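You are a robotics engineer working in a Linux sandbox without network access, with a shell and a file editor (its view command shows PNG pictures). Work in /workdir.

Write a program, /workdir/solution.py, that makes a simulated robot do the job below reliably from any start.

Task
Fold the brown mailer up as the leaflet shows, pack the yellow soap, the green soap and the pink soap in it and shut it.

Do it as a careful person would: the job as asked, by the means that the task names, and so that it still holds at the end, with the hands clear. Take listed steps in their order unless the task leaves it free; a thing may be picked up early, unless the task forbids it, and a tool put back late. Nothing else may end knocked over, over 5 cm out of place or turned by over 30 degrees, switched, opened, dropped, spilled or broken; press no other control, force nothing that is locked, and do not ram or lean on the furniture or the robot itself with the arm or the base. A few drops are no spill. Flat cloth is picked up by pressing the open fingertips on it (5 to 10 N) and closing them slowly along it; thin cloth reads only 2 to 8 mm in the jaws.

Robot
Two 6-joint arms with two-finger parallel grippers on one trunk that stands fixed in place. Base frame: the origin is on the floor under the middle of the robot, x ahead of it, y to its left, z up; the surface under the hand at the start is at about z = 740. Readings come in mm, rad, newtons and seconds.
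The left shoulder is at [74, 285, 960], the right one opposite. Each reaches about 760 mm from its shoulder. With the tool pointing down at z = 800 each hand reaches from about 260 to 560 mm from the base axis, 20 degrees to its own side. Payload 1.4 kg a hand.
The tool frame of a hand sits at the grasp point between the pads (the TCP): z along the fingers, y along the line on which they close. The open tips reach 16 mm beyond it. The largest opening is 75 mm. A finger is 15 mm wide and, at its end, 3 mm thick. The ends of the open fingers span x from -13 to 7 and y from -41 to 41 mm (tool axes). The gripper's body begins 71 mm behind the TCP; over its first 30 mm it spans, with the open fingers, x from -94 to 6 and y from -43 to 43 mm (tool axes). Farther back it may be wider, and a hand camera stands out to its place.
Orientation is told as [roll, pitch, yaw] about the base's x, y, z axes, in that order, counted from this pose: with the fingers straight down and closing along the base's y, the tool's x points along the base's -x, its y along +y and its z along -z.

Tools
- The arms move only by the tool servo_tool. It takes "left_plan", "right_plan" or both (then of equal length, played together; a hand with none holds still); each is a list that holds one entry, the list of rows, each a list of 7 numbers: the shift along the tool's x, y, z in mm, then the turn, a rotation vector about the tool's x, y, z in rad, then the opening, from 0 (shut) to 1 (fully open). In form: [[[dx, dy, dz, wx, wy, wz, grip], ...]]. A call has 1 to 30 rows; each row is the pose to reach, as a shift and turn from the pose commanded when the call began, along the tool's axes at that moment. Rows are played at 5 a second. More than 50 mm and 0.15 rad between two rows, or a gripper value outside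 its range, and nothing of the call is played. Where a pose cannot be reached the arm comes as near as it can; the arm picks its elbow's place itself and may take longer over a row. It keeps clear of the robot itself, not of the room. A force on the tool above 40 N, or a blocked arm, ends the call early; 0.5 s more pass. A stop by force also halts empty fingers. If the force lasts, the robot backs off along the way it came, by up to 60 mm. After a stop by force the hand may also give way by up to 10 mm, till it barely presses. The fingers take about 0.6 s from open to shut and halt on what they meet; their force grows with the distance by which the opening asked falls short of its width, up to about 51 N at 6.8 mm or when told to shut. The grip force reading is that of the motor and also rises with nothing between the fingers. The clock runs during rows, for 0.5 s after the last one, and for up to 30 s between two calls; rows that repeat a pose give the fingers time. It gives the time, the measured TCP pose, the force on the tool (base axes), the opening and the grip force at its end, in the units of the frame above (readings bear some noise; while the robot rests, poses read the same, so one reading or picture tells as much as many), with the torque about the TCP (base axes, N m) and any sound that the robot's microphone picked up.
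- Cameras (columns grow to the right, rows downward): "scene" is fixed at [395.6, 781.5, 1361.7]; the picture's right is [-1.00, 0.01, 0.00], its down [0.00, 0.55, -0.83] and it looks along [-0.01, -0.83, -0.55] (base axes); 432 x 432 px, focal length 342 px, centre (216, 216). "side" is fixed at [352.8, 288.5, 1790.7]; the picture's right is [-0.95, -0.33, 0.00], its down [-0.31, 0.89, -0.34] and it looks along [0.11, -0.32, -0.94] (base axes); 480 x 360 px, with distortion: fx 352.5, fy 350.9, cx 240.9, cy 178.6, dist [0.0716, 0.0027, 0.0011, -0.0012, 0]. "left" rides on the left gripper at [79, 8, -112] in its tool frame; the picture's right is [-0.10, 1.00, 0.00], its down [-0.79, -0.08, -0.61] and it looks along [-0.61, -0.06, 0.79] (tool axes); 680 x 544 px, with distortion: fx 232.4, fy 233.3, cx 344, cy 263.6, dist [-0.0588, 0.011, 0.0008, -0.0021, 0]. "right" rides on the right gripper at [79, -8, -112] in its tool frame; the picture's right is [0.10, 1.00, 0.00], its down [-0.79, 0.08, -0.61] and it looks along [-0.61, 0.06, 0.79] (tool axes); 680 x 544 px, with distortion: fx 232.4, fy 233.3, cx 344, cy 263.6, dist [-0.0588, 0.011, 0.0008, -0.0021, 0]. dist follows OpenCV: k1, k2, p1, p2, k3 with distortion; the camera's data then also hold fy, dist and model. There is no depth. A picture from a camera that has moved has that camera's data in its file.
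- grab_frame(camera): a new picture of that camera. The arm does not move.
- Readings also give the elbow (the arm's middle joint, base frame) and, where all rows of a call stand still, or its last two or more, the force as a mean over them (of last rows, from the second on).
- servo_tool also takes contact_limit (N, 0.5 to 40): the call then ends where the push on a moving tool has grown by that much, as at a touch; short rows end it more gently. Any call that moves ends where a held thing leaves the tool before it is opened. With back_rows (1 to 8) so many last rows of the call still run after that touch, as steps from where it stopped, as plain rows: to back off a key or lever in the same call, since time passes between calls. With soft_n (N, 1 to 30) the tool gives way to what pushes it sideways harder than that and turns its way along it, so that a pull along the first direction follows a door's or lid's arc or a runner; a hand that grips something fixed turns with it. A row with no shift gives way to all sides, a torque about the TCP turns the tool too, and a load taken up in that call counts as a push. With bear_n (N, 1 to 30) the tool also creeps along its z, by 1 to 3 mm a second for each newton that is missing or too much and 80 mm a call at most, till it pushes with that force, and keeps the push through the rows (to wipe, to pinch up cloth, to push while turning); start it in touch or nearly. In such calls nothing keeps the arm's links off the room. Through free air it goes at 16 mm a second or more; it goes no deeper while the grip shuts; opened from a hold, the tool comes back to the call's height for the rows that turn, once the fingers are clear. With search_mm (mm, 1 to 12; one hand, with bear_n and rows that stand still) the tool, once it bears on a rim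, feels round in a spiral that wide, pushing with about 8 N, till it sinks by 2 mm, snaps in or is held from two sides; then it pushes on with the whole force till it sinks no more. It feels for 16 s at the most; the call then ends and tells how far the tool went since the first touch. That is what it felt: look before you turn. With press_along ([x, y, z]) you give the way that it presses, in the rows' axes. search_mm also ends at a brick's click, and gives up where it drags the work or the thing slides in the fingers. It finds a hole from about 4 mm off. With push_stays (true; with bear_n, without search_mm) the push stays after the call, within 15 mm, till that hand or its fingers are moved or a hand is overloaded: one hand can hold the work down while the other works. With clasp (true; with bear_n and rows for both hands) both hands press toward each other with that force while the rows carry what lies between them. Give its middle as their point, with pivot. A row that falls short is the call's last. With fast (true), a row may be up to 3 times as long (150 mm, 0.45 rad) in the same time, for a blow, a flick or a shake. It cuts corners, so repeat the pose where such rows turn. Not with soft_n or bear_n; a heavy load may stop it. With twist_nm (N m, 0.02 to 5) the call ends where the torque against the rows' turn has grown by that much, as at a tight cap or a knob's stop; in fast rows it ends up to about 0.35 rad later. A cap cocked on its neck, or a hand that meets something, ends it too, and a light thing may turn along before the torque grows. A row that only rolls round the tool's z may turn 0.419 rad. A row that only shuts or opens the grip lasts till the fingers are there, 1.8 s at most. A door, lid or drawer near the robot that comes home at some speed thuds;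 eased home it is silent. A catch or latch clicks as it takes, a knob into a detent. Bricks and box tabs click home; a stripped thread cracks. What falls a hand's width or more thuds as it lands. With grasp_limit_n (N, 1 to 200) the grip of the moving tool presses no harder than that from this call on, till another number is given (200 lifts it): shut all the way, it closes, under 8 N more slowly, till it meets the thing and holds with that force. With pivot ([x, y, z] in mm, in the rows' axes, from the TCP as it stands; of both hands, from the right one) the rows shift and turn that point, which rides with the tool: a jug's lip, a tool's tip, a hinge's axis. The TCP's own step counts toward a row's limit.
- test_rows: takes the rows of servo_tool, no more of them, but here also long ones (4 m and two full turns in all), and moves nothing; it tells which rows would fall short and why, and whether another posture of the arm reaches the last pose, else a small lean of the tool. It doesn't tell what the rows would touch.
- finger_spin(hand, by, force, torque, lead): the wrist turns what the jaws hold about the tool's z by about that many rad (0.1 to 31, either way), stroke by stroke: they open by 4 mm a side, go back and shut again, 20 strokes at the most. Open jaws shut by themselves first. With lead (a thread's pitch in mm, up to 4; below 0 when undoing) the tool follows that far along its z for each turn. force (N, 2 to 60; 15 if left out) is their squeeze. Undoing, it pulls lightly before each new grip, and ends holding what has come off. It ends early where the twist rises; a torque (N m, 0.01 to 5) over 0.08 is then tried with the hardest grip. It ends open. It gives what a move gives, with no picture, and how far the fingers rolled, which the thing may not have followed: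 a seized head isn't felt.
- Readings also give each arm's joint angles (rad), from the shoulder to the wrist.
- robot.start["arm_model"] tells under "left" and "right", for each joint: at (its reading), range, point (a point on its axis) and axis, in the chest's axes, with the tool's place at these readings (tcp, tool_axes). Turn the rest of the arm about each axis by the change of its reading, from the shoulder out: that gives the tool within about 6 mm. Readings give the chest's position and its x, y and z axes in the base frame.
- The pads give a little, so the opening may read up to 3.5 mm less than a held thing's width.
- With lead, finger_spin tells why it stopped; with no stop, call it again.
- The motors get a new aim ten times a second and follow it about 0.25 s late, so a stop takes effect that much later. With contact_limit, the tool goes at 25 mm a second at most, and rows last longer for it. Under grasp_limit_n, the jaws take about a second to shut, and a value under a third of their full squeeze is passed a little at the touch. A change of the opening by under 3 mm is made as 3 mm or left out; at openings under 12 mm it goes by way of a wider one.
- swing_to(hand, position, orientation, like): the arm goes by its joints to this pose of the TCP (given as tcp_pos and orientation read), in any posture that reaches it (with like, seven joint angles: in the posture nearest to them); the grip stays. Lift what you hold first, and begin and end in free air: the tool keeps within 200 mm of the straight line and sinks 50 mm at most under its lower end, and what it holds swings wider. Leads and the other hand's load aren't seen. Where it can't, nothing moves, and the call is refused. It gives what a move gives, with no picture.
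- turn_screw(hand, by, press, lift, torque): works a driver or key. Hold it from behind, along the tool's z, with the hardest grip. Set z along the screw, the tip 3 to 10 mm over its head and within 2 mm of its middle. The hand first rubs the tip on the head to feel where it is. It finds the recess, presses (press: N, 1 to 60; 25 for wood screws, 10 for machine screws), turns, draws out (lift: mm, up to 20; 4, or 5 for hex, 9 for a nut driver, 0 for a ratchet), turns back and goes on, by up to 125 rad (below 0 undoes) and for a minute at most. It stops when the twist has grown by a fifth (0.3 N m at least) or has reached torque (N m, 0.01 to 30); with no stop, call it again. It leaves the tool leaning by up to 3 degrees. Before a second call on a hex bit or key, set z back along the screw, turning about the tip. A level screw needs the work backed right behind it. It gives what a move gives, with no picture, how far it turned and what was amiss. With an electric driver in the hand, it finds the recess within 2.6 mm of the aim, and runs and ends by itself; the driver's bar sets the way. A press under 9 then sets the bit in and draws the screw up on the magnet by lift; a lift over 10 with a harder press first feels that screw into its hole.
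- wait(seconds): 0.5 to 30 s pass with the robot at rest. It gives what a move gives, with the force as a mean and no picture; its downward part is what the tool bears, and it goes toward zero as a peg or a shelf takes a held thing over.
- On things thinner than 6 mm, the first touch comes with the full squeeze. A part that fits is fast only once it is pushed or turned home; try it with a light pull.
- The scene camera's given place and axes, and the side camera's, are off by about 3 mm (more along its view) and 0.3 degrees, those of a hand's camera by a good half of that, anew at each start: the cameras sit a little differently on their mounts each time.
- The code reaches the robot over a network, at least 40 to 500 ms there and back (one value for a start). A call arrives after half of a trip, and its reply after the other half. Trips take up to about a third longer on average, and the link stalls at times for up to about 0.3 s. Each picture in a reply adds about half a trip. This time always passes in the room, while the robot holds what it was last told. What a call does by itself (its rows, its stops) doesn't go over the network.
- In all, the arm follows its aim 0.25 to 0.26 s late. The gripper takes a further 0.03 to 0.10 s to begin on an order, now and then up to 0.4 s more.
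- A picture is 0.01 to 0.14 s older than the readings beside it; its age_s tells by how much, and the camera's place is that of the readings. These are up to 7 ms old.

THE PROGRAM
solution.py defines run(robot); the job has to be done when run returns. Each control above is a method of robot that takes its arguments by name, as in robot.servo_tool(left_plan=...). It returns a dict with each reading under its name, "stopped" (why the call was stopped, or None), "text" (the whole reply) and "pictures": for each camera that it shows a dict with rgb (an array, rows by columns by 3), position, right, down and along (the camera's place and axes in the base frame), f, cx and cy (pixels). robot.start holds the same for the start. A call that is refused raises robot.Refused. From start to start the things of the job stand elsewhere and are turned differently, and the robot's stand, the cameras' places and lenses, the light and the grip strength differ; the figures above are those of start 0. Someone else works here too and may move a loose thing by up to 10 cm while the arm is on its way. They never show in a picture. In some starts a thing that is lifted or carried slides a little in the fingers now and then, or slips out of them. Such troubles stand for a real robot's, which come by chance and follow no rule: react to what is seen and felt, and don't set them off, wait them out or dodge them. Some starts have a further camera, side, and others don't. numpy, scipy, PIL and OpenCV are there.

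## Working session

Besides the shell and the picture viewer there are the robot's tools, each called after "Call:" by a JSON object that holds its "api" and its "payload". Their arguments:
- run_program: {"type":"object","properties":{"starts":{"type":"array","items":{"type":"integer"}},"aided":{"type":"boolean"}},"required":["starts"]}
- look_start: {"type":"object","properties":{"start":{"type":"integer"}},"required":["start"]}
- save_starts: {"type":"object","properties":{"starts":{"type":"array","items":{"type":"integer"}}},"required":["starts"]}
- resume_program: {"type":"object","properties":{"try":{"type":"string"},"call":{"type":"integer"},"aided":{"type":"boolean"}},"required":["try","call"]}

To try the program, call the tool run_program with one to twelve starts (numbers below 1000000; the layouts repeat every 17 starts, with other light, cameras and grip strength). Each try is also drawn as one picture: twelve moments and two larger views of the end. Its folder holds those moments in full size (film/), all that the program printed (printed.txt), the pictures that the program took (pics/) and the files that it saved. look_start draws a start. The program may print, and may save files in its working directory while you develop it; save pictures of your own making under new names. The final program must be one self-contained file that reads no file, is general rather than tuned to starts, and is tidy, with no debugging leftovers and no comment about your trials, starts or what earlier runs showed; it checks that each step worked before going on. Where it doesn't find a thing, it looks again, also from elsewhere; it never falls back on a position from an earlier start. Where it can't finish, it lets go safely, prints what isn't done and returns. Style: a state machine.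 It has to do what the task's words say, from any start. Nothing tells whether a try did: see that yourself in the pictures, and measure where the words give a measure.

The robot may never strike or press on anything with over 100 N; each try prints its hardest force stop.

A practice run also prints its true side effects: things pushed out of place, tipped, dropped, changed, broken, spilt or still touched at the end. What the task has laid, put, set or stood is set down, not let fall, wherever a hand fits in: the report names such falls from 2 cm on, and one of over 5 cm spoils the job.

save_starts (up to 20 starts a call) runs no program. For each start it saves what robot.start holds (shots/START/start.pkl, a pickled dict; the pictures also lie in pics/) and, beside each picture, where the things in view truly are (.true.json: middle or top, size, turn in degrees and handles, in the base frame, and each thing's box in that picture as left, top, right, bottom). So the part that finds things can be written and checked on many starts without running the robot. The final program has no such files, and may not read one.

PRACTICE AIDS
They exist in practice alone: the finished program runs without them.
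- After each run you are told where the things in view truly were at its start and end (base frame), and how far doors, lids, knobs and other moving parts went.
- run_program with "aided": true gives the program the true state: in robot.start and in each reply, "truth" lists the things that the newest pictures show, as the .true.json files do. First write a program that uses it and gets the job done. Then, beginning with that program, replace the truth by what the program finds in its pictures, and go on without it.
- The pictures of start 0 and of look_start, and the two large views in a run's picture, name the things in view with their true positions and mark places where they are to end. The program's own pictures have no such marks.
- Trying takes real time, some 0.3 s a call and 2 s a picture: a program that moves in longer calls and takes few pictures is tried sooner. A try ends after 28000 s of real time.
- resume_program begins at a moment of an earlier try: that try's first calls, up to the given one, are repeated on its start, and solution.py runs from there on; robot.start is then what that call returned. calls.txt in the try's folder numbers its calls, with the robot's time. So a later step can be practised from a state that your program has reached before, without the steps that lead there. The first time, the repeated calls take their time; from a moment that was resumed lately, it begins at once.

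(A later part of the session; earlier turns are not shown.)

Call:
{"api": "run_program", "payload": {"starts": [1030,1031,1032,1033,1034,1035], "aided": true}}

```text
start 1030: the program ran to its end; ended at 960 s after 566 calls; force stops 0; side effects: none; picture: runs/122_start1030/film.png
truly, at the start (base frame, mm): brown mailer middle [354.0, 63.0, 741.0], turned -87.0 degrees; yellow soap middle [370.0, 353.0, 748.0], turned -60.0 degrees; brown mailer inside top [358.0, 64.0, 743.0], turned -87.0 degrees; green soap middle [343.0, -305.0, 748.0], turned -105.0 degrees; pink soap middle [484.0, -317.0, 748.0], turned -124.0 degrees; brown mailer right inner wall middle [365.0, -135.0, 741.0], turned to -0.0 degrees (shut 90.0, open 0.0); brown mailer right wall top middle [363.0, -101.0, 741.0], turned to -0.0 degrees (shut 90.0, open 0.0); brown mailer right outer wall middle [361.0, -66.0, 741.0], turned to -0.0 degrees (shut 90.0, open 0.0); brown mailer front wall middle [271.0, 59.0, 741.0], turned to 0.0 degrees (shut 90.0, open 0.0); brown mailer right front ear middle [279.0, -58.0, 741.0], turned to -0.0 degrees (shut 90.0, open 0.0); brown mailer right back ear middle [442.0, -50.0, 741.0], turned to 0.0 degrees (shut 90.0, open 0.0); brown mailer left front ear middle [266.0, 176.0, 741.0], turned to -0.0 degrees (shut 90.0, open 0.0); brown mailer left outer wall middle [347.0, 193.0, 741.0], turned to -0.0 degrees (shut 90.0, open 0.0); brown mailer right lid wing middle [524.0, -38.0, 741.0], turned to 0.0 degrees (shut 90.0, open 0.0); brown mailer left wall top middle [345.0, 228.0, 741.0], turned to -0.0 degrees (shut 90.0, open 0.0); brown mailer back wall middle [437.0, 68.0, 741.0], turned to -0.0 degrees (shut 90.0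, open 0.0)
truly, at the end (base frame, mm): brown mailer middle [393.0, -2.0, 741.0], turned -77.0 degrees; yellow soap middle [397.0, 59.0, 751.0], turned -77.0 degrees; pink soap middle [409.0, 4.0, 751.0], turned -77.0 degrees; brown mailer left wall top middle [372.0, 91.0, 805.0], turned to 81.3 degrees (shut 90.0, open 0.0); brown mailer right wall top middle [413.0, -95.0, 805.0], turned to 79.7 degrees (shut 90.0, open 0.0); brown mailer left lid wing middle [375.0, 84.0, 779.0], turned to 89.1 degrees (shut 90.0, open 0.0); brown mailer left outer wall middle [371.0, 94.0, 773.0], turned to 89.6 degrees (shut 90.0, open 0.0); brown mailer left inner wall middle [373.0, 87.0, 775.0], turned to 98.0 degrees (shut 90.0, open 0.0); brown mailer right lid wing middle [413.0, -87.0, 779.0], turned to 89.1 degrees (shut 90.0, open 0.0); brown mailer right outer wall middle [414.0, -98.0, 773.0], turned to 89.6 degrees (shut 90.0, open 0.0); brown mailer right inner wall middle [413.0, -91.0, 775.0], turned to 99.5 degrees (shut 90.0, open 0.0); brown mailer lid middle [393.0, -2.0, 802.0], turned to 91.5 degrees (shut 90.0, open 0.0); brown mailer front wall middle [342.0, -13.0, 773.0], turned to 89.2 degrees (shut 90.0, open 0.0); brown mailer tuck flap middle [345.0, -13.0, 772.0], turned to 88.1 degrees (shut 90.0, open 0.0); brown mailer back wall middle [442.0, 9.0, 773.0], turned to 91.2 degrees (shut 90.0, open 0.0)
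truly, parts that move: brown mailer right inner wall turns from 90 (shut) to 0 (open) degrees: -0 at the start, -0 to 110.6 on the way, 99.5 at the end; brown mailer right wall top turns from 90 (shut) to 0 (open) degrees: -0 at the start, -0.1 to 80.7 on the way, 79.7 at the end; brown mailer right outer wall turns from 90 (shut) to 0 (open) degrees: -0 at the start, -0 to 90.4 on the way, 89.6 at the end; brown mailer front wall turns from 90 (shut) to 0 (open) degrees: 0 at the start, -0.4 to 144.9 on the way, 89.2 at the end; brown mailer right front ear turns from 90 (shut) to 0 (open) degrees: -0 at the start, -23.4 to 166.1 on the way, 89.5 at the end; brown mailer right back ear turns from 90 (shut) to 0 (open) degrees: 0 at the start, 0 to 160 on the way, 89.5 at the end; brown mailer left front ear turns from 90 (shut) to 0 (open) degrees: -0 at the start, -23.4 to 160.8 on the way, 89.5 at the end; brown mailer left outer wall turns from 90 (shut) to 0 (open) degrees: -0 at the start, -0 to 90.4 on the way, 89.6 at the end
Trouble in CENTRE: INJECTED
Trouble in BACK_EAR: INJECTED
Trouble in BACK_WALL: INJECTED
Trouble in FRONT_EAR: INJECTED
Trouble in PACK: INJECTED
Trouble in PACK: the green soap has moved
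Trouble in MOVE_SOAP: stopped in row 3 (right hand): the held thing left the tool; the commanded pose is now the measured one
Trouble in PACK: the green soap has moved
Trouble in CREASE_WINGS: INJECTED
Trouble in CREASE_TUCK: INJECTED
Trouble in PRESS_HOME: INJECTED
The mailer is folded, packed and shut.

start 1031: the program ran to its end; ended at 1656 s after 839 calls; force stops 0; side effects: none; picture: runs/122_start1031/film.png
truly, at the start (base frame, mm): brown mailer middle [416.0, 53.0, 741.0], turned -83.0 degrees; yellow soap middle [408.0, 406.0, 748.0], turned -82.0 degrees; brown mailer inside top [420.0, 53.0, 743.0], turned -83.0 degrees; green soap middle [389.0, -246.0, 748.0], turned -68.0 degrees; pink soap middle [575.0, -272.0, 748.0], turned -53.0 degrees; brown mailer left front ear middle [321.0, 160.0, 741.0], turned to -0.0 degrees (shut 90.0, open 0.0); brown mailer right front ear middle [348.0, -73.0, 741.0], turned to -0.0 degrees (shut 90.0, open 0.0); brown mailer front wall middle [334.0, 43.0, 741.0], turned to 0.0 degrees (shut 90.0, open 0.0); brown mailer left outer wall middle [401.0, 182.0, 741.0], turned to -0.0 degrees (shut 90.0, open 0.0); brown mailer left wall top middle [397.0, 217.0, 741.0], turned to -0.0 degrees (shut 90.0, open 0.0); brown mailer left inner wall middle [393.0, 250.0, 741.0], turned to -0.0 degrees (shut 90.0, open 0.0); brown mailer right outer wall middle [431.0, -76.0, 741.0], turned to -0.0 degrees (shut 90.0, open 0.0); brown mailer right wall top middle [435.0, -111.0, 741.0], turned to -0.0 degrees (shut 90.0, open 0.0); brown mailer right inner wall middle [439.0, -145.0, 741.0], turned to -0.0 degrees (shut 90.0, open 0.0); brown mailer left back ear middle [483.0, 179.0, 741.0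], turned to 0.0 degrees (shut 90.0, open 0.0); brown mailer back wall middle [498.0, 62.0, 741.0], turned to -0.0 degrees (shut 90.0, open 0.0)
truly, at the end (base frame, mm): brown mailer middle [312.0, 18.0, 741.0], turned -94.0 degrees; yellow soap middle [332.0, 75.0, 751.0], turned -96.0 degrees; brown mailer inside top [316.0, 18.0, 743.0], turned -94.0 degrees; pink soap middle [327.0, 14.0, 751.0], turned -94.0 degrees; brown mailer right wall top middle [306.0, -77.0, 805.0], turned to 80.6 degrees (shut 90.0, open 0.0); brown mailer left wall top middle [319.0, 113.0, 805.0], turned to 80.5 degrees (shut 90.0, open 0.0); brown mailer right lid wing middle [308.0, -69.0, 779.0], turned to 89.1 degrees (shut 90.0, open 0.0); brown mailer left lid wing middle [320.0, 105.0, 779.0], turned to 89.1 degrees (shut 90.0, open 0.0); brown mailer left outer wall middle [319.0, 116.0, 773.0], turned to 89.6 degrees (shut 90.0, open 0.0); brown mailer right outer wall middle [306.0, -80.0, 773.0], turned to 89.6 degrees (shut 90.0, open 0.0); brown mailer right back ear middle [334.0, -79.0, 771.0], turned to 89.5 degrees (shut 90.0, open 0.0); brown mailer right inner wall middle [306.0, -73.0, 775.0], turned to 98.7 degrees (shut 90.0, open 0.0); brown mailer left inner wall middle [319.0, 109.0, 775.0], turned to 98.8 degrees (shut 90.0, open 0.0); brown mailer left back ear middle [347.0, 111.0, 771.0], turned to 89.5 degrees (shut 90.0, open 0.0); brown mailer left front ear middle [290.0, 115.0, 772.0], turned to 89.5 degrees (shut 90.0, open 0.0); brown mailer right front ear middle [277.0, -75.0, 772.0], turned to 89.5 degrees (shut 90.0, open 0.0)
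truly, parts that move: brown mailer left front ear turns from 90 (shut) to 0 (open) degrees: -0 at the start, -22.8 to 161.6 on the way, 89.5 at the end; brown mailer right front ear turns from 90 (shut) to 0 (open) degrees: -0 at the start, -22.8 to 158.1 on the way, 89.5 at the end; brown mailer front wall turns from 90 (shut) to 0 (open) degrees: 0 at the start, 0 to 144.7 on the way, 89.2 at the end; brown mailer left outer wall turns from 90 (shut) to 0 (open) degrees: -0 at the start, -0 to 90.4 on the way, 89.6 at the end; brown mailer left wall top turns from 90 (shut) to 0 (open) degrees: -0 at the start, -0 to 80.9 on the way, 80.5 at the end; brown mailer left inner wall turns from 90 (shut) to 0 (open) degrees: -0 at the start, -0 to 110.8 on the way, 98.8 at the end; brown mailer right outer wall turns from 90 (shut) to 0 (open) degrees: -0 at the start, -0 to 91.2 on the way, 89.6 at the end; brown mailer right wall top turns from 90 (shut) to 0 (open) degrees: -0 at the start, -0.1 to 82 on the way, 80.6 at the end
Trouble in MOVE_SOAP: INJECTED
Trouble in MOVE_SOAP: the green soap has moved
Trouble in MOVE_SOAP: the green soap has moved
Trouble in CENTRE: INJECTED
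Trouble in BACK_EAR: INJECTED
Trouble in BACK_EAR: INJECTED
Trouble in FRONT_WALL: INJECTED
Trouble in FRONT_EAR: INJECTED
Trouble in SIDE_WALL: INJECTED
Trouble in SIDE_WALL: INJECTED
Trouble in PACK: INJECTED
Trouble in PACK: INJECTED
Trouble in PACK: INJECTED
Trouble in CREASE_WINGS: INJECTED
Trouble in CREASE_TUCK: INJECTED
Trouble in WINGS_IN: INJECTED
Trouble in TUCK_IN: right hand out of reach, approached as far as the arm can: row 2 (row 2: the arm would meet the other arm; short by 5.0 mm and 0.0 rad
Trouble in PRESS_HOME: INJECTED
Trouble in TUCK_IN: stopped in row 7 (right hand): the force on the tool changed by as much as was asked; the commanded pose now lies on the row's line, as far along as the tool got
The mailer is folded, packed and shut.

start 1032: the program ran to its end; ended at 1193 s after 488 calls; force stops 0; side effects: none; picture: runs/122_start1032/film.png
truly, at the start (base frame, mm): brown mailer middle [425.0, 59.0, 741.0], turned -103.0 degrees; yellow soap middle [376.0, 366.0, 748.0], turned -65.0 degrees; brown mailer inside top [429.0, 58.0, 743.0], turned -103.0 degrees; green soap middle [355.0, -225.0, 748.0], turned -97.0 degrees; pink soap middle [458.0, -294.0, 748.0], turned -70.0 degrees; brown mailer right inner wall middle [382.0, -135.0, 741.0], turned to -0.0 degrees (shut 90.0, open 0.0); brown mailer right wall top middle [389.0, -102.0, 741.0], turned to -0.0 degrees (shut 90.0, open 0.0); brown mailer right front ear middle [320.0, -38.0, 741.0], turned to -0.0 degrees (shut 90.0, open 0.0); brown mailer right outer wall middle [397.0, -68.0, 741.0], turned to -0.0 degrees (shut 90.0, open 0.0); brown mailer front wall middle [345.0, 77.0, 741.0], turned to 0.0 degrees (shut 90.0, open 0.0); brown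 mailer left front ear middle [372.0, 192.0, 741.0], turned to -0.0 degrees (shut 90.0, open 0.0); brown mailer right back ear middle [479.0, -74.0, 741.0], turned to 0.0 degrees (shut 90.0, open 0.0); brown mailer left outer wall middle [454.0, 186.0, 741.0], turned to -0.0 degrees (shut 90.0, open 0.0); brown mailer left wall top middle [462.0, 220.0, 741.0], turned to -0.0 degrees (shut 90.0, open 0.0); brown mailer right lid wing middle [561.0, -85.0, 741.0], turned to 0.0 degrees (shut 90.0, open 0.0); brown mailer back wall middle [506.0, 41.0, 741.0], turned to -0.0 degrees (shut 90.0, open 0.0)
truly, at the end (base frame, mm): brown mailer middle [408.0, 18.0, 778.0], turned -86.0 degrees; yellow soap middle [376.0, 366.0, 748.0], turned -65.0 degrees; brown mailer inside top [412.0, 18.0, 776.0], turned -86.0 degrees; green soap middle [348.0, -329.0, 748.0], turned -90.0 degrees; pink soap middle [458.0, -294.0, 748.0], turned -70.0 degrees; brown mailer left front ear middle [401.0, 113.0, 825.0], turned to 90.2 degrees (shut 90.0, open 0.0); brown mailer right front ear middle [415.0, -82.0, 825.0], turned to 77.1 degrees (shut 90.0, open 0.0); brown mailer right wall top middle [451.0, -125.0, 810.0], turned to 49.9 degrees (shut 90.0, open 0.0); brown mailer left wall top middle [396.0, 183.0, 779.0], turned to 0.1 degrees (shut 90.0, open 0.0); brown mailer right inner wall middle [461.0, -96.0, 822.0], turned to 61.7 degrees (shut 90.0, open 0.0); brown mailer left inner wall middle [394.0, 216.0, 780.0], turned to 0.0 degrees (shut 90.0, open 0.0); brown mailer left outer wall middle [398.0, 148.0, 779.0], turned to 0.6 degrees (shut 90.0, open 0.0); brown mailer right outer wall middle [432.0, -102.0, 793.0], turned to 41.2 degrees (shut 90.0, open 0.0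); brown mailer front wall middle [391.0, 17.0, 840.0], turned to 81.8 degrees (shut 90.0, open 0.0); brown mailer left back ear middle [467.0, 119.0, 765.0], turned to 86.4 degrees (shut 90.0, open 0.0); brown mailer right back ear middle [482.0, -74.0, 764.0], turned to 83.1 degrees (shut 90.0, open 0.0)
truly, parts that move: brown mailer right inner wall turns from 90 (shut) to 0 (open) degrees: -0 at the start, -0 to 110.4 on the way, 61.7 at the end; brown mailer right wall top turns from 90 (shut) to 0 (open) degrees: -0 at the start, -0.2 to 79.8 on the way, 49.9 at the end; brown mailer right front ear turns from 90 (shut) to 0 (open) degrees: -0 at the start, -38.3 to 157.5 on the way, 77.1 at the end; brown mailer right outer wall turns from 90 (shut) to 0 (open) degrees: -0 at the start, -0 to 90.5 on the way, 41.2 at the end; brown mailer front wall turns from 90 (shut) to 0 (open) degrees: 0 at the start, 0 to 149.5 on the way, 81.8 at the end; brown mailer left front ear turns from 90 (shut) to 0 (open) degrees: -0 at the start, -38.3 to 160 on the way, 90.2 at the end; brown mailer right back ear turns from 90 (shut) to 0 (open) degrees: 0 at the start, 0 to 158.2 on the way, 83.1 at the end; brown mailer left outer wall turns from 90 (shut) to 0 (open) degrees: -0 at the start, -0 to 13.8 on the way, 0.6 at the end
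Trouble in MOVE_SOAP: INJECTED
Trouble in CENTRE: INJECTED
Trouble in BACK_EAR: INJECTED
Trouble in FRONT_WALL: INJECTED
Trouble in FRONT_EAR: INJECTED
Trouble in FRONT_EAR: INJECTED
Trouble in CENTRE: INJECTED
Trouble in SIDE_WALL: INJECTED
Trouble in STAND_UP: the mailer is not as expected
Trouble in SIDE_WALL: stopped in row 10 (right hand): the force on the tool changed by as much as was asked; the commanded pose now lies on the row's line, as far along as the tool got
Trouble in SIDE_WALL: stopped in row 9 (right hand): the force on the tool changed by as much as was asked; the commanded pose now lies on the row's line, as far along as the tool got
Trouble in SIDE_WALL: stopped in row 9 (right hand): the force on the tool changed by as much as was asked; the commanded pose now lies on the row's line, as far along as the tool got
Not done: folding the walls, packing the yellow soap, packing the green soap, packing the pink soap, shutting the lid.

start 1033: the program ran to its end; ended at 1122 s after 648 calls; force stops 0; side effects: none; picture: runs/122_start1033/film.png
truly, at the start (base frame, mm): brown mailer middle [349.0, -48.0, 741.0], turned -104.0 degrees; yellow soap middle [343.0, 339.0, 748.0], turned -55.0 degrees; brown mailer inside top [353.0, -49.0, 743.0], turned -104.0 degrees; green soap middle [291.0, -331.0, 748.0], turned -73.0 degrees; pink soap middle [447.0, -318.0, 748.0], turned -84.0 degrees; brown mailer right wall top middle [310.0, -208.0, 741.0], turned to -0.0 degrees (shut 90.0, open 0.0); brown mailer right inner wall middle [302.0, -241.0, 741.0], turned to -0.0 degrees (shut 90.0, open 0.0); brown mailer right outer wall middle [318.0, -174.0, 741.0], turned to -0.0 degrees (shut 90.0, open 0.0); brown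 mailer left front ear middle [298.0, 86.0, 741.0], turned to -0.0 degrees (shut 90.0, open 0.0); brown mailer front wall middle [269.0, -28.0, 741.0], turned to 0.0 degrees (shut 90.0, open 0.0); brown mailer right back ear middle [400.0, -181.0, 741.0], turned to 0.0 degrees (shut 90.0, open 0.0); brown mailer left outer wall middle [381.0, 79.0, 741.0], turned to -0.0 degrees (shut 90.0, open 0.0); brown mailer right front ear middle [242.0, -142.0, 741.0], turned to -0.0 degrees (shut 90.0, open 0.0); brown mailer left wall top middle [389.0, 112.0, 741.0], turned to -0.0 degrees (shut 90.0, open 0.0); brown mailer right lid wing middle [482.0, -194.0, 741.0], turned to 0.0 degrees (shut 90.0, open 0.0); brown mailer left inner wall middle [397.0, 145.0, 741.0], turned to -0.0 degrees (shut 90.0, open 0.0)
truly, at the end (base frame, mm): brown mailer middle [336.0, -4.0, 741.0], turned -94.0 degrees; yellow soap middle [357.0, 51.0, 751.0], turned -94.0 degrees; brown mailer inside top [340.0, -5.0, 743.0], turned -94.0 degrees; green soap middle [348.0, -61.0, 751.0], turned -94.0 degrees; pink soap middle [353.0, -7.0, 751.0], turned -94.0 degrees; brown mailer left wall top middle [342.0, 91.0, 805.0], turned to 80.7 degrees (shut 90.0, open 0.0); brown mailer right wall top middle [329.0, -99.0, 805.0], turned to 80.4 degrees (shut 90.0, open 0.0); brown mailer left lid wing middle [343.0, 83.0, 779.0], turned to 89.1 degrees (shut 90.0, open 0.0); brown mailer left outer wall middle [342.0, 94.0, 773.0], turned to 89.6 degrees (shut 90.0, open 0.0); brown mailer left inner wall middle [342.0, 87.0, 775.0], turned to 98.6 degrees (shut 90.0, open 0.0); brown mailer right lid wing middle [331.0, -92.0, 779.0], turned to 89.1 degrees (shut 90.0, open 0.0); brown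 mailer right outer wall middle [329.0, -103.0, 773.0], turned to 89.6 degrees (shut 90.0, open 0.0); brown mailer right inner wall middle [330.0, -96.0, 775.0], turned to 98.9 degrees (shut 90.0, open 0.0); brown mailer lid middle [336.0, -4.0, 802.0], turned to 91.5 degrees (shut 90.0, open 0.0); brown mailer front wall middle [284.0, -1.0, 773.0], turned to 89.2 degrees (shut 90.0, open 0.0); brown mailer tuck flap middle [287.0, -1.0, 772.0], turned to 88.1 degrees (shut 90.0, open 0.0)
truly, parts that move: brown mailer right wall top turns from 90 (shut) to 0 (open) degrees: -0 at the start, -0 to 81.6 on the way, 80.4 at the end; brown mailer right inner wall turns from 90 (shut) to 0 (open) degrees: -0 at the start, -0 to 110.6 on the way, 98.9 at the end; brown mailer right outer wall turns from 90 (shut) to 0 (open) degrees: -0 at the start, -0 to 90.4 on the way, 89.6 at the end; brown mailer left front ear turns from 90 (shut) to 0 (open) degrees: -0 at the start, -39.6 to 159.1 on the way, 89.5 at the end; brown mailer front wall turns from 90 (shut) to 0 (open) degrees: 0 at the start, -0.3 to 149.8 on the way, 89.2 at the end; brown mailer right back ear turns from 90 (shut) to 0 (open) degrees: 0 at the start, 0 to 159.1 on the way, 89.5 at the end; brown mailer left outer wall turns from 90 (shut) to 0 (open) degrees: -0 at the start, -0 to 90.4 on the way, 89.6 at the end; brown mailer right front ear turns from 90 (shut) to 0 (open) degrees: -0 at the start, -39.6 to 157.9 on the way, 89.5 at the end
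Trouble in CENTRE: INJECTED
Trouble in BACK_EAR: INJECTED
Trouble in BACK_EAR: INJECTED
Trouble in BACK_WALL: INJECTED
Trouble in FRONT_EAR: INJECTED
Trouble in FRONT_EAR: INJECTED
Trouble in SIDE_WALL: INJECTED
Trouble in MOVE_SOAP: INJECTED
Trouble in PACK: INJECTED
Trouble in CREASE_TUCK: INJECTED
Trouble in WINGS_IN: INJECTED
Trouble in TUCK_IN: INJECTED
Trouble in PRESS_HOME: INJECTED
The mailer is folded, packed and shut.

start 1034: the program ran to its end; ended at 1159 s after 724 calls; force stops 0; side effects: none; picture: runs/122_start1034/film.png
truly, at the start (base frame, mm): brown mailer middle [309.0, 85.0, 741.0], turned -119.0 degrees; yellow soap middle [285.0, 348.0, 748.0], turned -89.0 degrees; brown mailer inside top [313.0, 83.0, 743.0], turned -119.0 degrees; green soap middle [315.0, -334.0, 748.0], turned -58.0 degrees; pink soap middle [459.0, -285.0, 748.0], turned -89.0 degrees; brown mailer left outer wall middle [371.0, 199.0, 741.0], turned to -0.0 degrees (shut 90.0, open 0.0); brown mailer left wall top middle [388.0, 230.0, 741.0], turned to -0.0 degrees (shut 90.0, open 0.0); brown mailer left back ear middle [437.0, 150.0, 741.0], turned to 0.0 degrees (shut 90.0, open 0.0); brown mailer left inner wall middle [404.0, 260.0, 741.0], turned to -0.0 degrees (shut 90.0, open 0.0); brown mailer right lid wing middle [401.0, -90.0, 741.0], turned to 0.0 degrees (shut 90.0, open 0.0); brown mailer left front ear middle [294.0, 227.0, 741.0], turned to -0.0 degrees (shut 90.0, open 0.0); brown mailer right back ear middle [324.0, -57.0, 741.0], turned to 0.0 degrees (shut 90.0, open 0.0); brown mailer back wall middle [382.0, 45.0, 741.0], turned to -0.0 degrees (shut 90.0, open 0.0); brown mailer left lid wing middle [506.0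, 103.0, 741.0], turned to 0.0 degrees (shut 90.0, open 0.0); brown mailer front wall middle [236.0, 125.0, 741.0], turned to 0.0 degrees (shut 90.0, open 0.0); brown mailer right inner wall middle [214.0, -89.0, 741.0], turned to -0.0 degrees (shut 90.0, open 0.0)
truly, at the end (base frame, mm): brown mailer middle [319.0, 14.0, 741.0], turned -94.0 degrees; yellow soap middle [340.0, 67.0, 751.0], turned -94.0 degrees; brown mailer inside top [323.0, 14.0, 743.0], turned -94.0 degrees; green soap middle [333.0, -46.0, 751.0], turned -94.0 degrees; brown mailer left wall top middle [325.0, 109.0, 805.0], turned to 80.9 degrees (shut 90.0, open 0.0); brown mailer right wall top middle [313.0, -81.0, 805.0], turned to 80.6 degrees (shut 90.0, open 0.0); brown mailer left lid wing middle [326.0, 102.0, 779.0], turned to 89.1 degrees (shut 90.0, open 0.0); brown mailer left outer wall middle [325.0, 113.0, 773.0], turned to 89.6 degrees (shut 90.0, open 0.0); brown mailer left inner wall middle [325.0, 106.0, 775.0], turned to 98.4 degrees (shut 90.0, open 0.0); brown mailer right lid wing middle [315.0, -73.0, 779.0], turned to 89.1 degrees (shut 90.0, open 0.0); brown mailer right outer wall middle [313.0, -84.0, 773.0], turned to 89.6 degrees (shut 90.0, open 0.0); brown mailer right inner wall middle [313.0, -77.0, 775.0], turned to 98.7 degrees (shut 90.0, open 0.0); brown mailer lid middle [319.0, 14.0, 802.0], turned to 91.5 degrees (shut 90.0, open 0.0); brown mailer back wall middle [370.0, 11.0, 773.0], turned to 91.2 degrees (shut 90.0, open 0.0); brown mailer tuck flap middle [270.0, 17.0, 772.0], turned to 88.1 degrees (shut 90.0, open 0.0); brown mailer front wall middle [267.0, 18.0, 773.0], turned to 89.2 degrees (shut 90.0, open 0.0)
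truly, parts that move: brown mailer left outer wall turns from 90 (shut) to 0 (open) degrees: -0 at the start, -0 to 90.4 on the way, 89.6 at the end; brown mailer left wall top turns from 90 (shut) to 0 (open) degrees: -0 at the start, -0 to 81.4 on the way, 80.9 at the end; brown mailer left back ear turns from 90 (shut) to 0 (open) degrees: 0 at the start, 0 to 156.4 on the way, 89.5 at the end; brown mailer left inner wall turns from 90 (shut) to 0 (open) degrees: -0 at the start, -0 to 109.5 on the way, 98.4 at the end; brown mailer right lid wing turns from 90 (shut) to 0 (open) degrees: 0 at the start, -1.7 to 120.8 on the way, 89.1 at the end; brown mailer left front ear turns from 90 (shut) to 0 (open) degrees: -0 at the start, -30.7 to 160.7 on the way, 89.5 at the end; brown mailer right back ear turns from 90 (shut) to 0 (open) degrees: 0 at the start, 0 to 158 on the way, 89.5 at the end; brown mailer back wall turns from 90 (shut) to 0 (open) degrees: -0 at the start, -0 to 92.8 on the way, 91.2 at the end
Trouble in CENTRE: INJECTED
Trouble in BACK_EAR: INJECTED
Trouble in BACK_EAR: INJECTED
Trouble in FRONT_WALL: INJECTED
Trouble in CENTRE: INJECTED
Trouble in FRONT_EAR: INJECTED
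Trouble in PACK: INJECTED
Trouble in PACK: INJECTED
Trouble in CREASE_WINGS: INJECTED
Trouble in CREASE_TUCK: INJECTED
Trouble in WINGS_IN: INJECTED
Trouble in TUCK_IN: INJECTED
Trouble in PRESS_HOME: INJECTED
The mailer is folded, packed and shut.

start 1035: the program ran to its end; ended at 1249 s after 633 calls; force stops 0; side effects: none; picture: runs/122_start1035/film.png
truly, at the start (base frame, mm): brown mailer middle [445.0, 104.0, 741.0], turned -92.0 degrees; yellow soap middle [416.0, 378.0, 748.0], turned -80.0 degrees; brown mailer inside top [449.0, 104.0, 743.0], turned -92.0 degrees; green soap middle [445.0, -236.0, 748.0], turned -109.0 degrees; pink soap middle [555.0, -274.0, 748.0], turned -88.0 degrees; brown mailer front wall middle [362.0, 107.0, 741.0], turned to 0.0 degrees (shut 90.0, open 0.0); brown mailer right front ear middle [359.0, -11.0, 741.0], turned to -0.0 degrees (shut 90.0, open 0.0); brown mailer left front ear middle [367.0, 224.0, 741.0], turned to -0.0 degrees (shut 90.0, open 0.0); brown mailer right inner wall middle [438.0, -94.0, 741.0], turned to -0.0 degrees (shut 90.0, open 0.0); brown mailer right wall top middle [439.0, -61.0, 741.0], turned to -0.0 degrees (shut 90.0, open 0.0); brown mailer right outer wall middle [440.0, -26.0, 741.0], turned to -0.0 degrees (shut 90.0, open 0.0); brown mailer left outer wall middle [449.0, 234.0, 741.0], turned to -0.0 degrees (shut 90.0, open 0.0); brown mailer left wall top middle [450.0, 269.0, 741.0], turned to -0.0 degrees (shut 90.0, open 0.0); brown mailer back wall middle [528.0, 102.0, 741.0], turned to -0.0 degrees (shut 90.0, open 0.0); brown mailer right back ear middle [522.0, -16.0, 741.0], turned to 0.0 degrees (shut 90.0, open 0.0); brown mailer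 left inner wall middle [451.0, 303.0, 741.0], turned to -0.0 degrees (shut 90.0, open 0.0)
truly, at the end (base frame, mm): brown mailer middle [363.0, 8.0, 741.0], turned -80.0 degrees; yellow soap middle [369.0, 69.0, 751.0], turned -80.0 degrees; brown mailer inside top [367.0, 9.0, 743.0], turned -80.0 degrees; green soap middle [387.0, -43.0, 751.0], turned -79.0 degrees; pink soap middle [380.0, 12.0, 751.0], turned -79.0 degrees; brown mailer left wall top middle [345.0, 101.0, 805.0], turned to 80.5 degrees (shut 90.0, open 0.0); brown mailer right wall top middle [380.0, -86.0, 805.0], turned to 80.4 degrees (shut 90.0, open 0.0); brown mailer left lid wing middle [348.0, 94.0, 779.0], turned to 89.1 degrees (shut 90.0, open 0.0); brown mailer left outer wall middle [345.0, 105.0, 773.0], turned to 89.6 degrees (shut 90.0, open 0.0); brown mailer left inner wall middle [346.0, 98.0, 775.0], turned to 98.7 degrees (shut 90.0, open 0.0); brown mailer right front ear middle [351.0, -91.0, 772.0], turned to 89.5 degrees (shut 90.0, open 0.0); brown mailer right lid wing middle [380.0, -78.0, 779.0], turned to 89.1 degrees (shut 90.0, open 0.0); brown mailer right outer wall middle [381.0, -89.0, 773.0], turned to 89.6 degrees (shut 90.0, open 0.0); brown mailer right inner wall middle [379.0, -82.0, 775.0], turned to 98.9 degrees (shut 90.0, open 0.0); brown mailer right back ear middle [408.0, -81.0, 771.0], turned to 89.5 degrees (shut 90.0, open 0.0); brown mailer lid middle [363.0, 8.0, 802.0], turned to 91.5 degrees (shut 90.0, open 0.0)
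truly, parts that move: brown mailer front wall turns from 90 (shut) to 0 (open) degrees: 0 at the start, -0.3 to 148.2 on the way, 89.2 at the end; brown mailer right front ear turns from 90 (shut) to 0 (open) degrees: -0 at the start, -33 to 158.7 on the way, 89.5 at the end; brown mailer left front ear turns from 90 (shut) to 0 (open) degrees: -0 at the start, -33 to 161.4 on the way, 89.5 at the end; brown mailer right inner wall turns from 90 (shut) to 0 (open) degrees: -0 at the start, -0 to 110.1 on the way, 98.9 at the end; brown mailer right wall top turns from 90 (shut) to 0 (open) degrees: -0 at the start, -0.1 to 81.9 on the way, 80.4 at the end; brown mailer right outer wall turns from 90 (shut) to 0 (open) degrees: -0 at the start, -0 to 90.5 on the way, 89.6 at the end; brown mailer left outer wall turns from 90 (shut) to 0 (open) degrees: -0 at the start, -0 to 90.4 on the way, 89.6 at the end; brown mailer left wall top turns from 90 (shut) to 0 (open) degrees: -0 at the start, -0.1 to 81.1 on the way, 80.5 at the end
Trouble in MOVE_SOAP: INJECTED
Trouble in CENTRE: INJECTED
Trouble in BACK_EAR: INJECTED
Trouble in BACK_WALL: INJECTED
Trouble in FRONT_WALL: INJECTED
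Trouble in CENTRE: INJECTED
Trouble in FRONT_EAR: INJECTED
Trouble in FRONT_EAR: INJECTED
Trouble in SIDE_WALL: INJECTED
Trouble in PACK: INJECTED
Trouble in PACK: INJECTED
Trouble in CREASE_WINGS: INJECTED
Trouble in CREASE_TUCK: INJECTED
Trouble in TUCK_IN: INJECTED
Trouble in PRESS_HOME: INJECTED
The mailer is folded, packed and shut.
```

```bash
cd /workdir && awk '/== SIDE_WALL/{p=1} p' runs/122_start1032/log.txt | sed 's/; the commanded pose.*//' | cut -c1-200 | head -44
```

```text
== SIDE_WALL [1] call 321 t=752
  hold_back_wall  v72 L[96 64 72] lag2 jump2 ag76 st2 box(393,20,-88) front=88
  hold_back_wall  v73 L[96 37 39] lag4 jump3 ag60 st3 box(395,20,-88) back=84
  raise_flat_str  v74 R[252  -2  46] lag1 jump7 ag69 st3 box(395,20,-88)
  raise_flat_str  v75 R[168  -9  83] lag1 jump5 ag70 st2 box(397,20,-89) tilt1 oR=64 tR=6 iR=6
  roll_side_wall  v76 R[84 -7 61] lag2 jump2 ag74 st2 box(397,21,-89) oR=90 tR=70 iR=11
  !! TROUBLE Trouble('INJECTED') ['roll_side_wall:1749', 'click_home:1788']
== RECOVER [] call 351 t=814
  survey  v77 R[158 -27 169] lag1 jump4 v78 L[162 -26 170] lag0 jump5 ag79/73 st5 box(412,22,-91) tilt46 floor~45 front=86 feL=92 beL=92 tL=0~5 feR=89 beR=89 oR=51 tR=49~-21 iR=64~-22
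== STAND_UP [] call 361 t=827
  survey  v79 R[160 -26 169] lag1 jump0 v80 L[162 -25 169] lag2 jump0 ag79/73 st5 box(395,22,-91) feL=92 beL=92 tL=0~5 feR=89 beR=89 oR=51 tR=49~-21 iR=64~-22
  !! TROUBLE Trouble('the mailer is not as expected') ['survey:1415', 'look:1168']
== RECOVER [] call 369 t=871
  survey  v81 R[162 -23 169] lag1 jump3 v82 L[160 -23 170] lag1 jump2 ag56/71 st9 box(395,22,-91) feL=92 beL=92 tL=0~5 feR=89 beR=89 oR=51~96 tR=49~-53 iR=64~-64
== SIDE_WALL [1] call 379 t=914
  hold_back_wall  v83 L[93 59 73] lag1 jump2 ag66 st3 box(395,22,-91) back=46 tR=49~-48 iR=64~-69
  hold_back_wall  v84 L[95 39 38] lag4 jump2 ag57 st3 box(386,20,-92) back=84 iR=64~-78
  raise_flat_str  v85 R[249  -2  46] lag1 jump7 ag52 st9 box(386,20,-92) oR=51~101 tR=49~-34
  raise_flat_str  v86 R[154 -44  86] lag1 jump38 ag56 st27 box(402,12,-85) beL=83~88 oR=51~94 tR=49~-50 iR=64~-62
     > 398 stopped in row 10 (right hand): the force on the tool changed by as much as was asked
  !! TROUBLE Trouble("stopped in row 10 (right hand): the force on the tool changed by as much as was asked
== RECOVER [] call 398 t=968
  survey  v87 R[153 -46 169] lag2 jump4 v88 L[163  -2 169] lag2 jump9 ag74/72 st6 box(415,16,-83) tilt46 floor~45 front=83 feL=90 beL=84 tL=0~6 feR=89 beR=83 oR=43~103 tR=50~-102 iR=59~-25
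== STAND_UP [] call 410 t=982
  survey  v89 R[155 -46 169] lag1 jump1 v90 L[162  -2 171] lag2 jump2 ag67/66 st25 box(398,13,-83) feL=90 beL=84 tL=0~6 feR=89 beR=83 oR=43~107 tR=50~-107 iR=59~-15
== SIDE_WALL [1] call 418 t=1027
  hold_back_wall  v91 L[95 60 73] lag2 jump2 ag63 st4 box(398,13,-83) back=46 tL=0~5 tR=50~-107 iR=59~-14
  hold_back_wall  v92 L[96 37 39] lag4 jump4 ag53 st4 box(391,20,-90) back=85 beL=88 iR=59~-14
  raise_flat_str  v93 R[251  -7  43] lag2 jump1 ag45 st4 box(391,20,-90) oR=43~104 tR=50~-106
  raise_flat_str  v94 R[164 -13  86] lag1 jump6 ag56 st3 box(395,17,-89) oR=43~105 tR=50~-103 iR=59~-12
     > 437 stopped in row 9 (right hand): the force on the tool changed by as much as was asked
  !! TROUBLE Trouble("stopped in row 9 (right hand): the force on the tool changed by as much as was asked
== RECOVER [] call 437 t=1072
  survey  v95 R[158 -38 169] lag2 jump4 v96 L[160 -12 169] lag2 jump9 ag74/75 st0 box(409,20,-86) tilt45 floor~44 front=83 feL=90 beL=87 tL=0~8 iL=0~-6 feR=79 beR=83 oR=41~101 tR=50~-98 iR=62~-22
== STAND_UP [] call 449 t=1087
  survey  v97 R[160 -37 169] lag1 jump2 v98 L[160 -12 172] lag1 jump2 ag64/62 st12 box(393,19,-86) feL=90 beL=87 tL=0~8 iL=0~-7 feR=79 beR=83 oR=41~105 tR=50~-88 iR=62~-34
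== SIDE_WALL [1] call 457 t=1133
  hold_back_wall  v99 L[95 61 73] lag1 jump2 ag61 st5 box(393,19,-86) back=45 tL=0~8 iL=0~-6 tR=50~-90 iR=62~-31
  hold_back_wall  v100 L[95 38 38] lag4 jump3 ag53 st3 box(388,20,-91) back=85 tL=0~6 iL=0~-5 iR=62~-32
  raise_flat_str  v101 R[249  -7  44] lag1 jump1 ag50 st9 box(389,20,-91) tL=0~6 tR=50~-90 iR=62~-32
  raise_flat_str  v102 R[162 -18  84] lag1 jump11 ag54 st5 box(395,16,-88) tL=0~5 oR=41~103 tR=50~-84 iR=62~-32
     > 476 stopped in row 9 (right hand): the force on the tool changed by as much as was asked
  !! TROUBLE Trouble("stopped in row 9 (right hand): the force on the tool changed by as much as was asked
== RECOVER [] call 476 t=1176
```

```bash
cd /workdir && for r in 1031 1033 1034; do echo "#### $r"; awk '/== WINGS_IN/{p=1} p' runs/122_start$r/log.txt | sed 's/; the commanded pose.*//; s/ v[0-9]* [LR]\[[^]]*\] lag[0-9]* jump[0-9]*//g' | grep -v "put_tuck_in  " | cut -c1-150; done | head -70
```

```text
#### 1031
== WINGS_IN [] call 688 t=1404
  put_wings_in  ag73/67 st8 box(383,14,-92)
  put_wings_in  ag72/71 st6 box(383,14,-92) wL=91 wR=92
  put_wings_in  ag63 st8 box(386,13,-92) lid=42 tuck=73 wL=97~90 wR=88
  !! TROUBLE Trouble('INJECTED') ['put_wings_in:1979']
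== RECOVER [] call 703 t=1432
  survey  ag69/77 st35 box(353,13,-99) tuck=61 wL=86 wR=86
== TUCK_IN [] call 713 t=1445
     > 738 right hand out of reach, approached as far as the arm can: row 2 (row 2: the arm would meet the other arm; short by 5.0 mm and 0.0 rad)
  !! TROUBLE Trouble('right hand out of reach, approached as far as the arm can: row 2 (row 2: the arm would meet the other arm; short by 5.0 mm and 0
== RECOVER [] call 738 t=1485
  survey  ag79/71 st30 box(336,11,-93) tuck=64 wL=82 wR=84
== WINGS_IN [] call 749 t=1498
  put_wings_in  ag64/68 st6 box(336,11,-93)
  put_wings_in  ag65/67 st7 box(336,11,-93) lid=23 wL=92 wR=92
  put_wings_in  ag61 st5 box(343,12,-94) lid=45 tuck=69 wL=98~91 wR=88
  survey  ag68/70 st5 box(343,12,-94) wL=88 wR=88
== TUCK_IN [] call 771 t=1540
  survey  ag74/74 st11 box(336,10,-90) wL=89 wR=89
== PRESS_HOME [] call 803 t=1589
  press_home  ag74 st2 box(336,10,-90) lid=77 tuck=100~88
  !! TROUBLE Trouble('INJECTED') ['press_home:2034', 'rise:1623']
== RECOVER [] call 808 t=1602
  survey  ag67/66 st5 box(336,10,-90) wL=89 wR=89~73
== TUCK_IN [] call 818 t=1614
     > 827 stopped in row 7 (right hand): the force on the tool changed by as much as was asked
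  !! TROUBLE Trouble("stopped in row 7 (right hand): the force on the tool changed by as much as was asked
== RECOVER [] call 827 t=1640
  survey  ag62/72 st6 box(312,18,-94) wL=89 wR=89~72
END (<State.DONE: 'done'>,)
#### 1033
== WINGS_IN [] call 531 t=938
  put_wings_in  ag68/58 st5 box(378,-1,-91)
  put_wings_in  ag67/64 st6 box(378,-1,-91) wL=94 wR=91
  put_wings_in  ag67 st5 box(386,0,-91) lid=41 tuck=75 wL=99~92
  !! TROUBLE Trouble('INJECTED') ['put_wings_in:1979']
== RECOVER [] call 546 t=965
  survey  ag76/74 st51 box(348,-1,-101) lid=24 tuck=62 wL=82 wR=84
== WINGS_IN [] call 556 t=977
  put_wings_in  ag68/62 st14 box(348,-1,-101)
  put_wings_in  ag68/67 st8 box(348,-1,-100) wL=93 wR=93
  put_wings_in  ag69 st9 box(355,-4,-99) lid=44 tuck=70 wR=88
  survey  ag71/75 st4 box(354,-4,-99) lid=47 tuck=62 wL=88~93 wR=88
== TUCK_IN [] call 578 t=1017
  !! TROUBLE Trouble('INJECTED') ['put_tuck_in:2008', 'draw:1996']
== RECOVER [] call 591 t=1039
  survey  ag70/75 st13 box(339,-4,-96) lid=45 tuck=62 wL=88~93 wR=88~97
== TUCK_IN [] call 601 t=1051
  survey  ag76/73 st14 box(336,-4,-94) lid=77 tuck=100~95 wL=89 wR=89
== PRESS_HOME [] call 633 t=1098
  press_home  ag83 st5 box(336,-4,-94) tuck=100~95
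  !! TROUBLE Trouble('INJECTED') ['press_home:2034', 'rise:1623']
== RECOVER [] call 638 t=1110
  survey  ag66/67 st7 box(336,-4,-94) lid=92 tuck=88~96 wL=89~73 wR=89~73
END (<State.DONE: 'done'>,)
#### 1034
== WINGS_IN [] call 571 t=947
  put_wings_in  ag76/66 st4 box(379,17,-90)
  put_wings_in  ag74/68 st5 box(379,17,-90) wL=91 wR=91
  put_wings_in  ag69 st10 box(383,17,-90) lid=42 tuck=74 wL=96 wR=88
  !! TROUBLE Trouble('INJECTED') ['put_wings_in:1978']
== RECOVER [] call 585 t=967
  survey  ag80/80 st11 box(374,14,-94) lid=28 tuck=61 wL=86 wR=86
== TUCK_IN [] call 595 t=979
  !! TROUBLE Trouble('INJECTED') ['put_tuck_in:2002']
== RECOVER [] call 601 t=994
  survey  ag79/80 st15 box(354,14,-93) lid=27 tuck=61 wL=86 wR=86
== TUCK_IN [] call 611 t=1005
  survey  ag79/83 st30 box(342,15,-92) lid=35 tuck=79 wL=88 wR=88
```

```bash
cd /workdir && sed -n 1,26p runs/122_start1031/log.txt | sed 's/; the commanded pose.*//; s/ v[0-9]* [LR]\[[^]]*\] lag[0-9]* jump[0-9]*//g' | cut -c1-140; for f in runs/11[689]*/log.txt runs/120*/log.txt; do grep -B1 "== TUCK_IN" $f | head -1 | grep -o "lid=[0-9]*"; done | sort | uniq -c | tr '\n' ' '; grep -n "grab" runs/122_start1031/calls.txt | sed -n 9,40p | cut -d' ' -f1 | cut -d: -f1 | tr '\n' ' '; ls runs/122_start1031/pics | grep png | sed -n 13,44p | tr '\n' ' '
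```

```text
== FIND [] call 0 t=0
  find  ag81/84 st6 box(416,53,-83)
  survey  ag83/85 st2 box(416,53,-83)
== MOVE_SOAP ['green'] call 14 t=18
  !! TROUBLE Trouble('INJECTED') ['move_soap:1886', 'put_down:1892']
== RECOVER [] call 33 t=53
  survey  ag84/85 st1 box(416,53,-83)
== MOVE_SOAP ['green'] call 47 t=70
  !! TROUBLE Trouble('the green soap has moved') ['move_soap:1884', 'take:1841']
== RECOVER [] call 63 t=105
  survey  ag83/85 st0 box(416,53,-83)
== MOVE_SOAP ['green'] call 73 t=117
  !! TROUBLE Trouble('the green soap has moved') ['move_soap:1884', 'take:1841']
== RECOVER [] call 89 t=150
  survey  ag83/85 st0 box(416,53,-83)
== MOVE_SOAP ['green'] call 99 t=162
     > 119 stopped in row 4 (right hand): the force on the tool changed by as much as was asked
  survey  ag83/86 st1 box(416,53,-83)
== CENTRE [True] call 128 t=216
  centre  ag85/88 st2 box(416,53,-83)
  !! TROUBLE Trouble('INJECTED') ['centre:1537']
== RECOVER [] call 133 t=229
  survey  ag83/86 st1 box(415,59,-84) iL=0~4
== CENTRE [True] call 143 t=241
  centre  ag86/87 st1 box(415,59,-84)
  centre  ag79/86 st3 box(385,36,-89)
      1 lid=14       6 lid=47      12 lid=48 15 16 17 18 21 24 27 30 46 47 48 49 50 51 54 57 60 63 72 73 74 75 76 77 80 83 86 89 98 99 100 101 016_scene.png 017_side.png 018_right.png 019_left.png 023_right.png 026_right.png 030_right.png 034_right.png 054_right.png 055_left.png 056_scene.png 057_side.png 058_right.png 059_left.png 063_right.png 066_right.png 070_right.png 074_right.png 085_right.png 086_left.png 087_scene.png 088_side.png 089_right.png 090_left.png 094_right.png 097_right.png 101_right.png 104_right.png 114_right.png 116_left.png 117_scene.png 118_side.png 
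```

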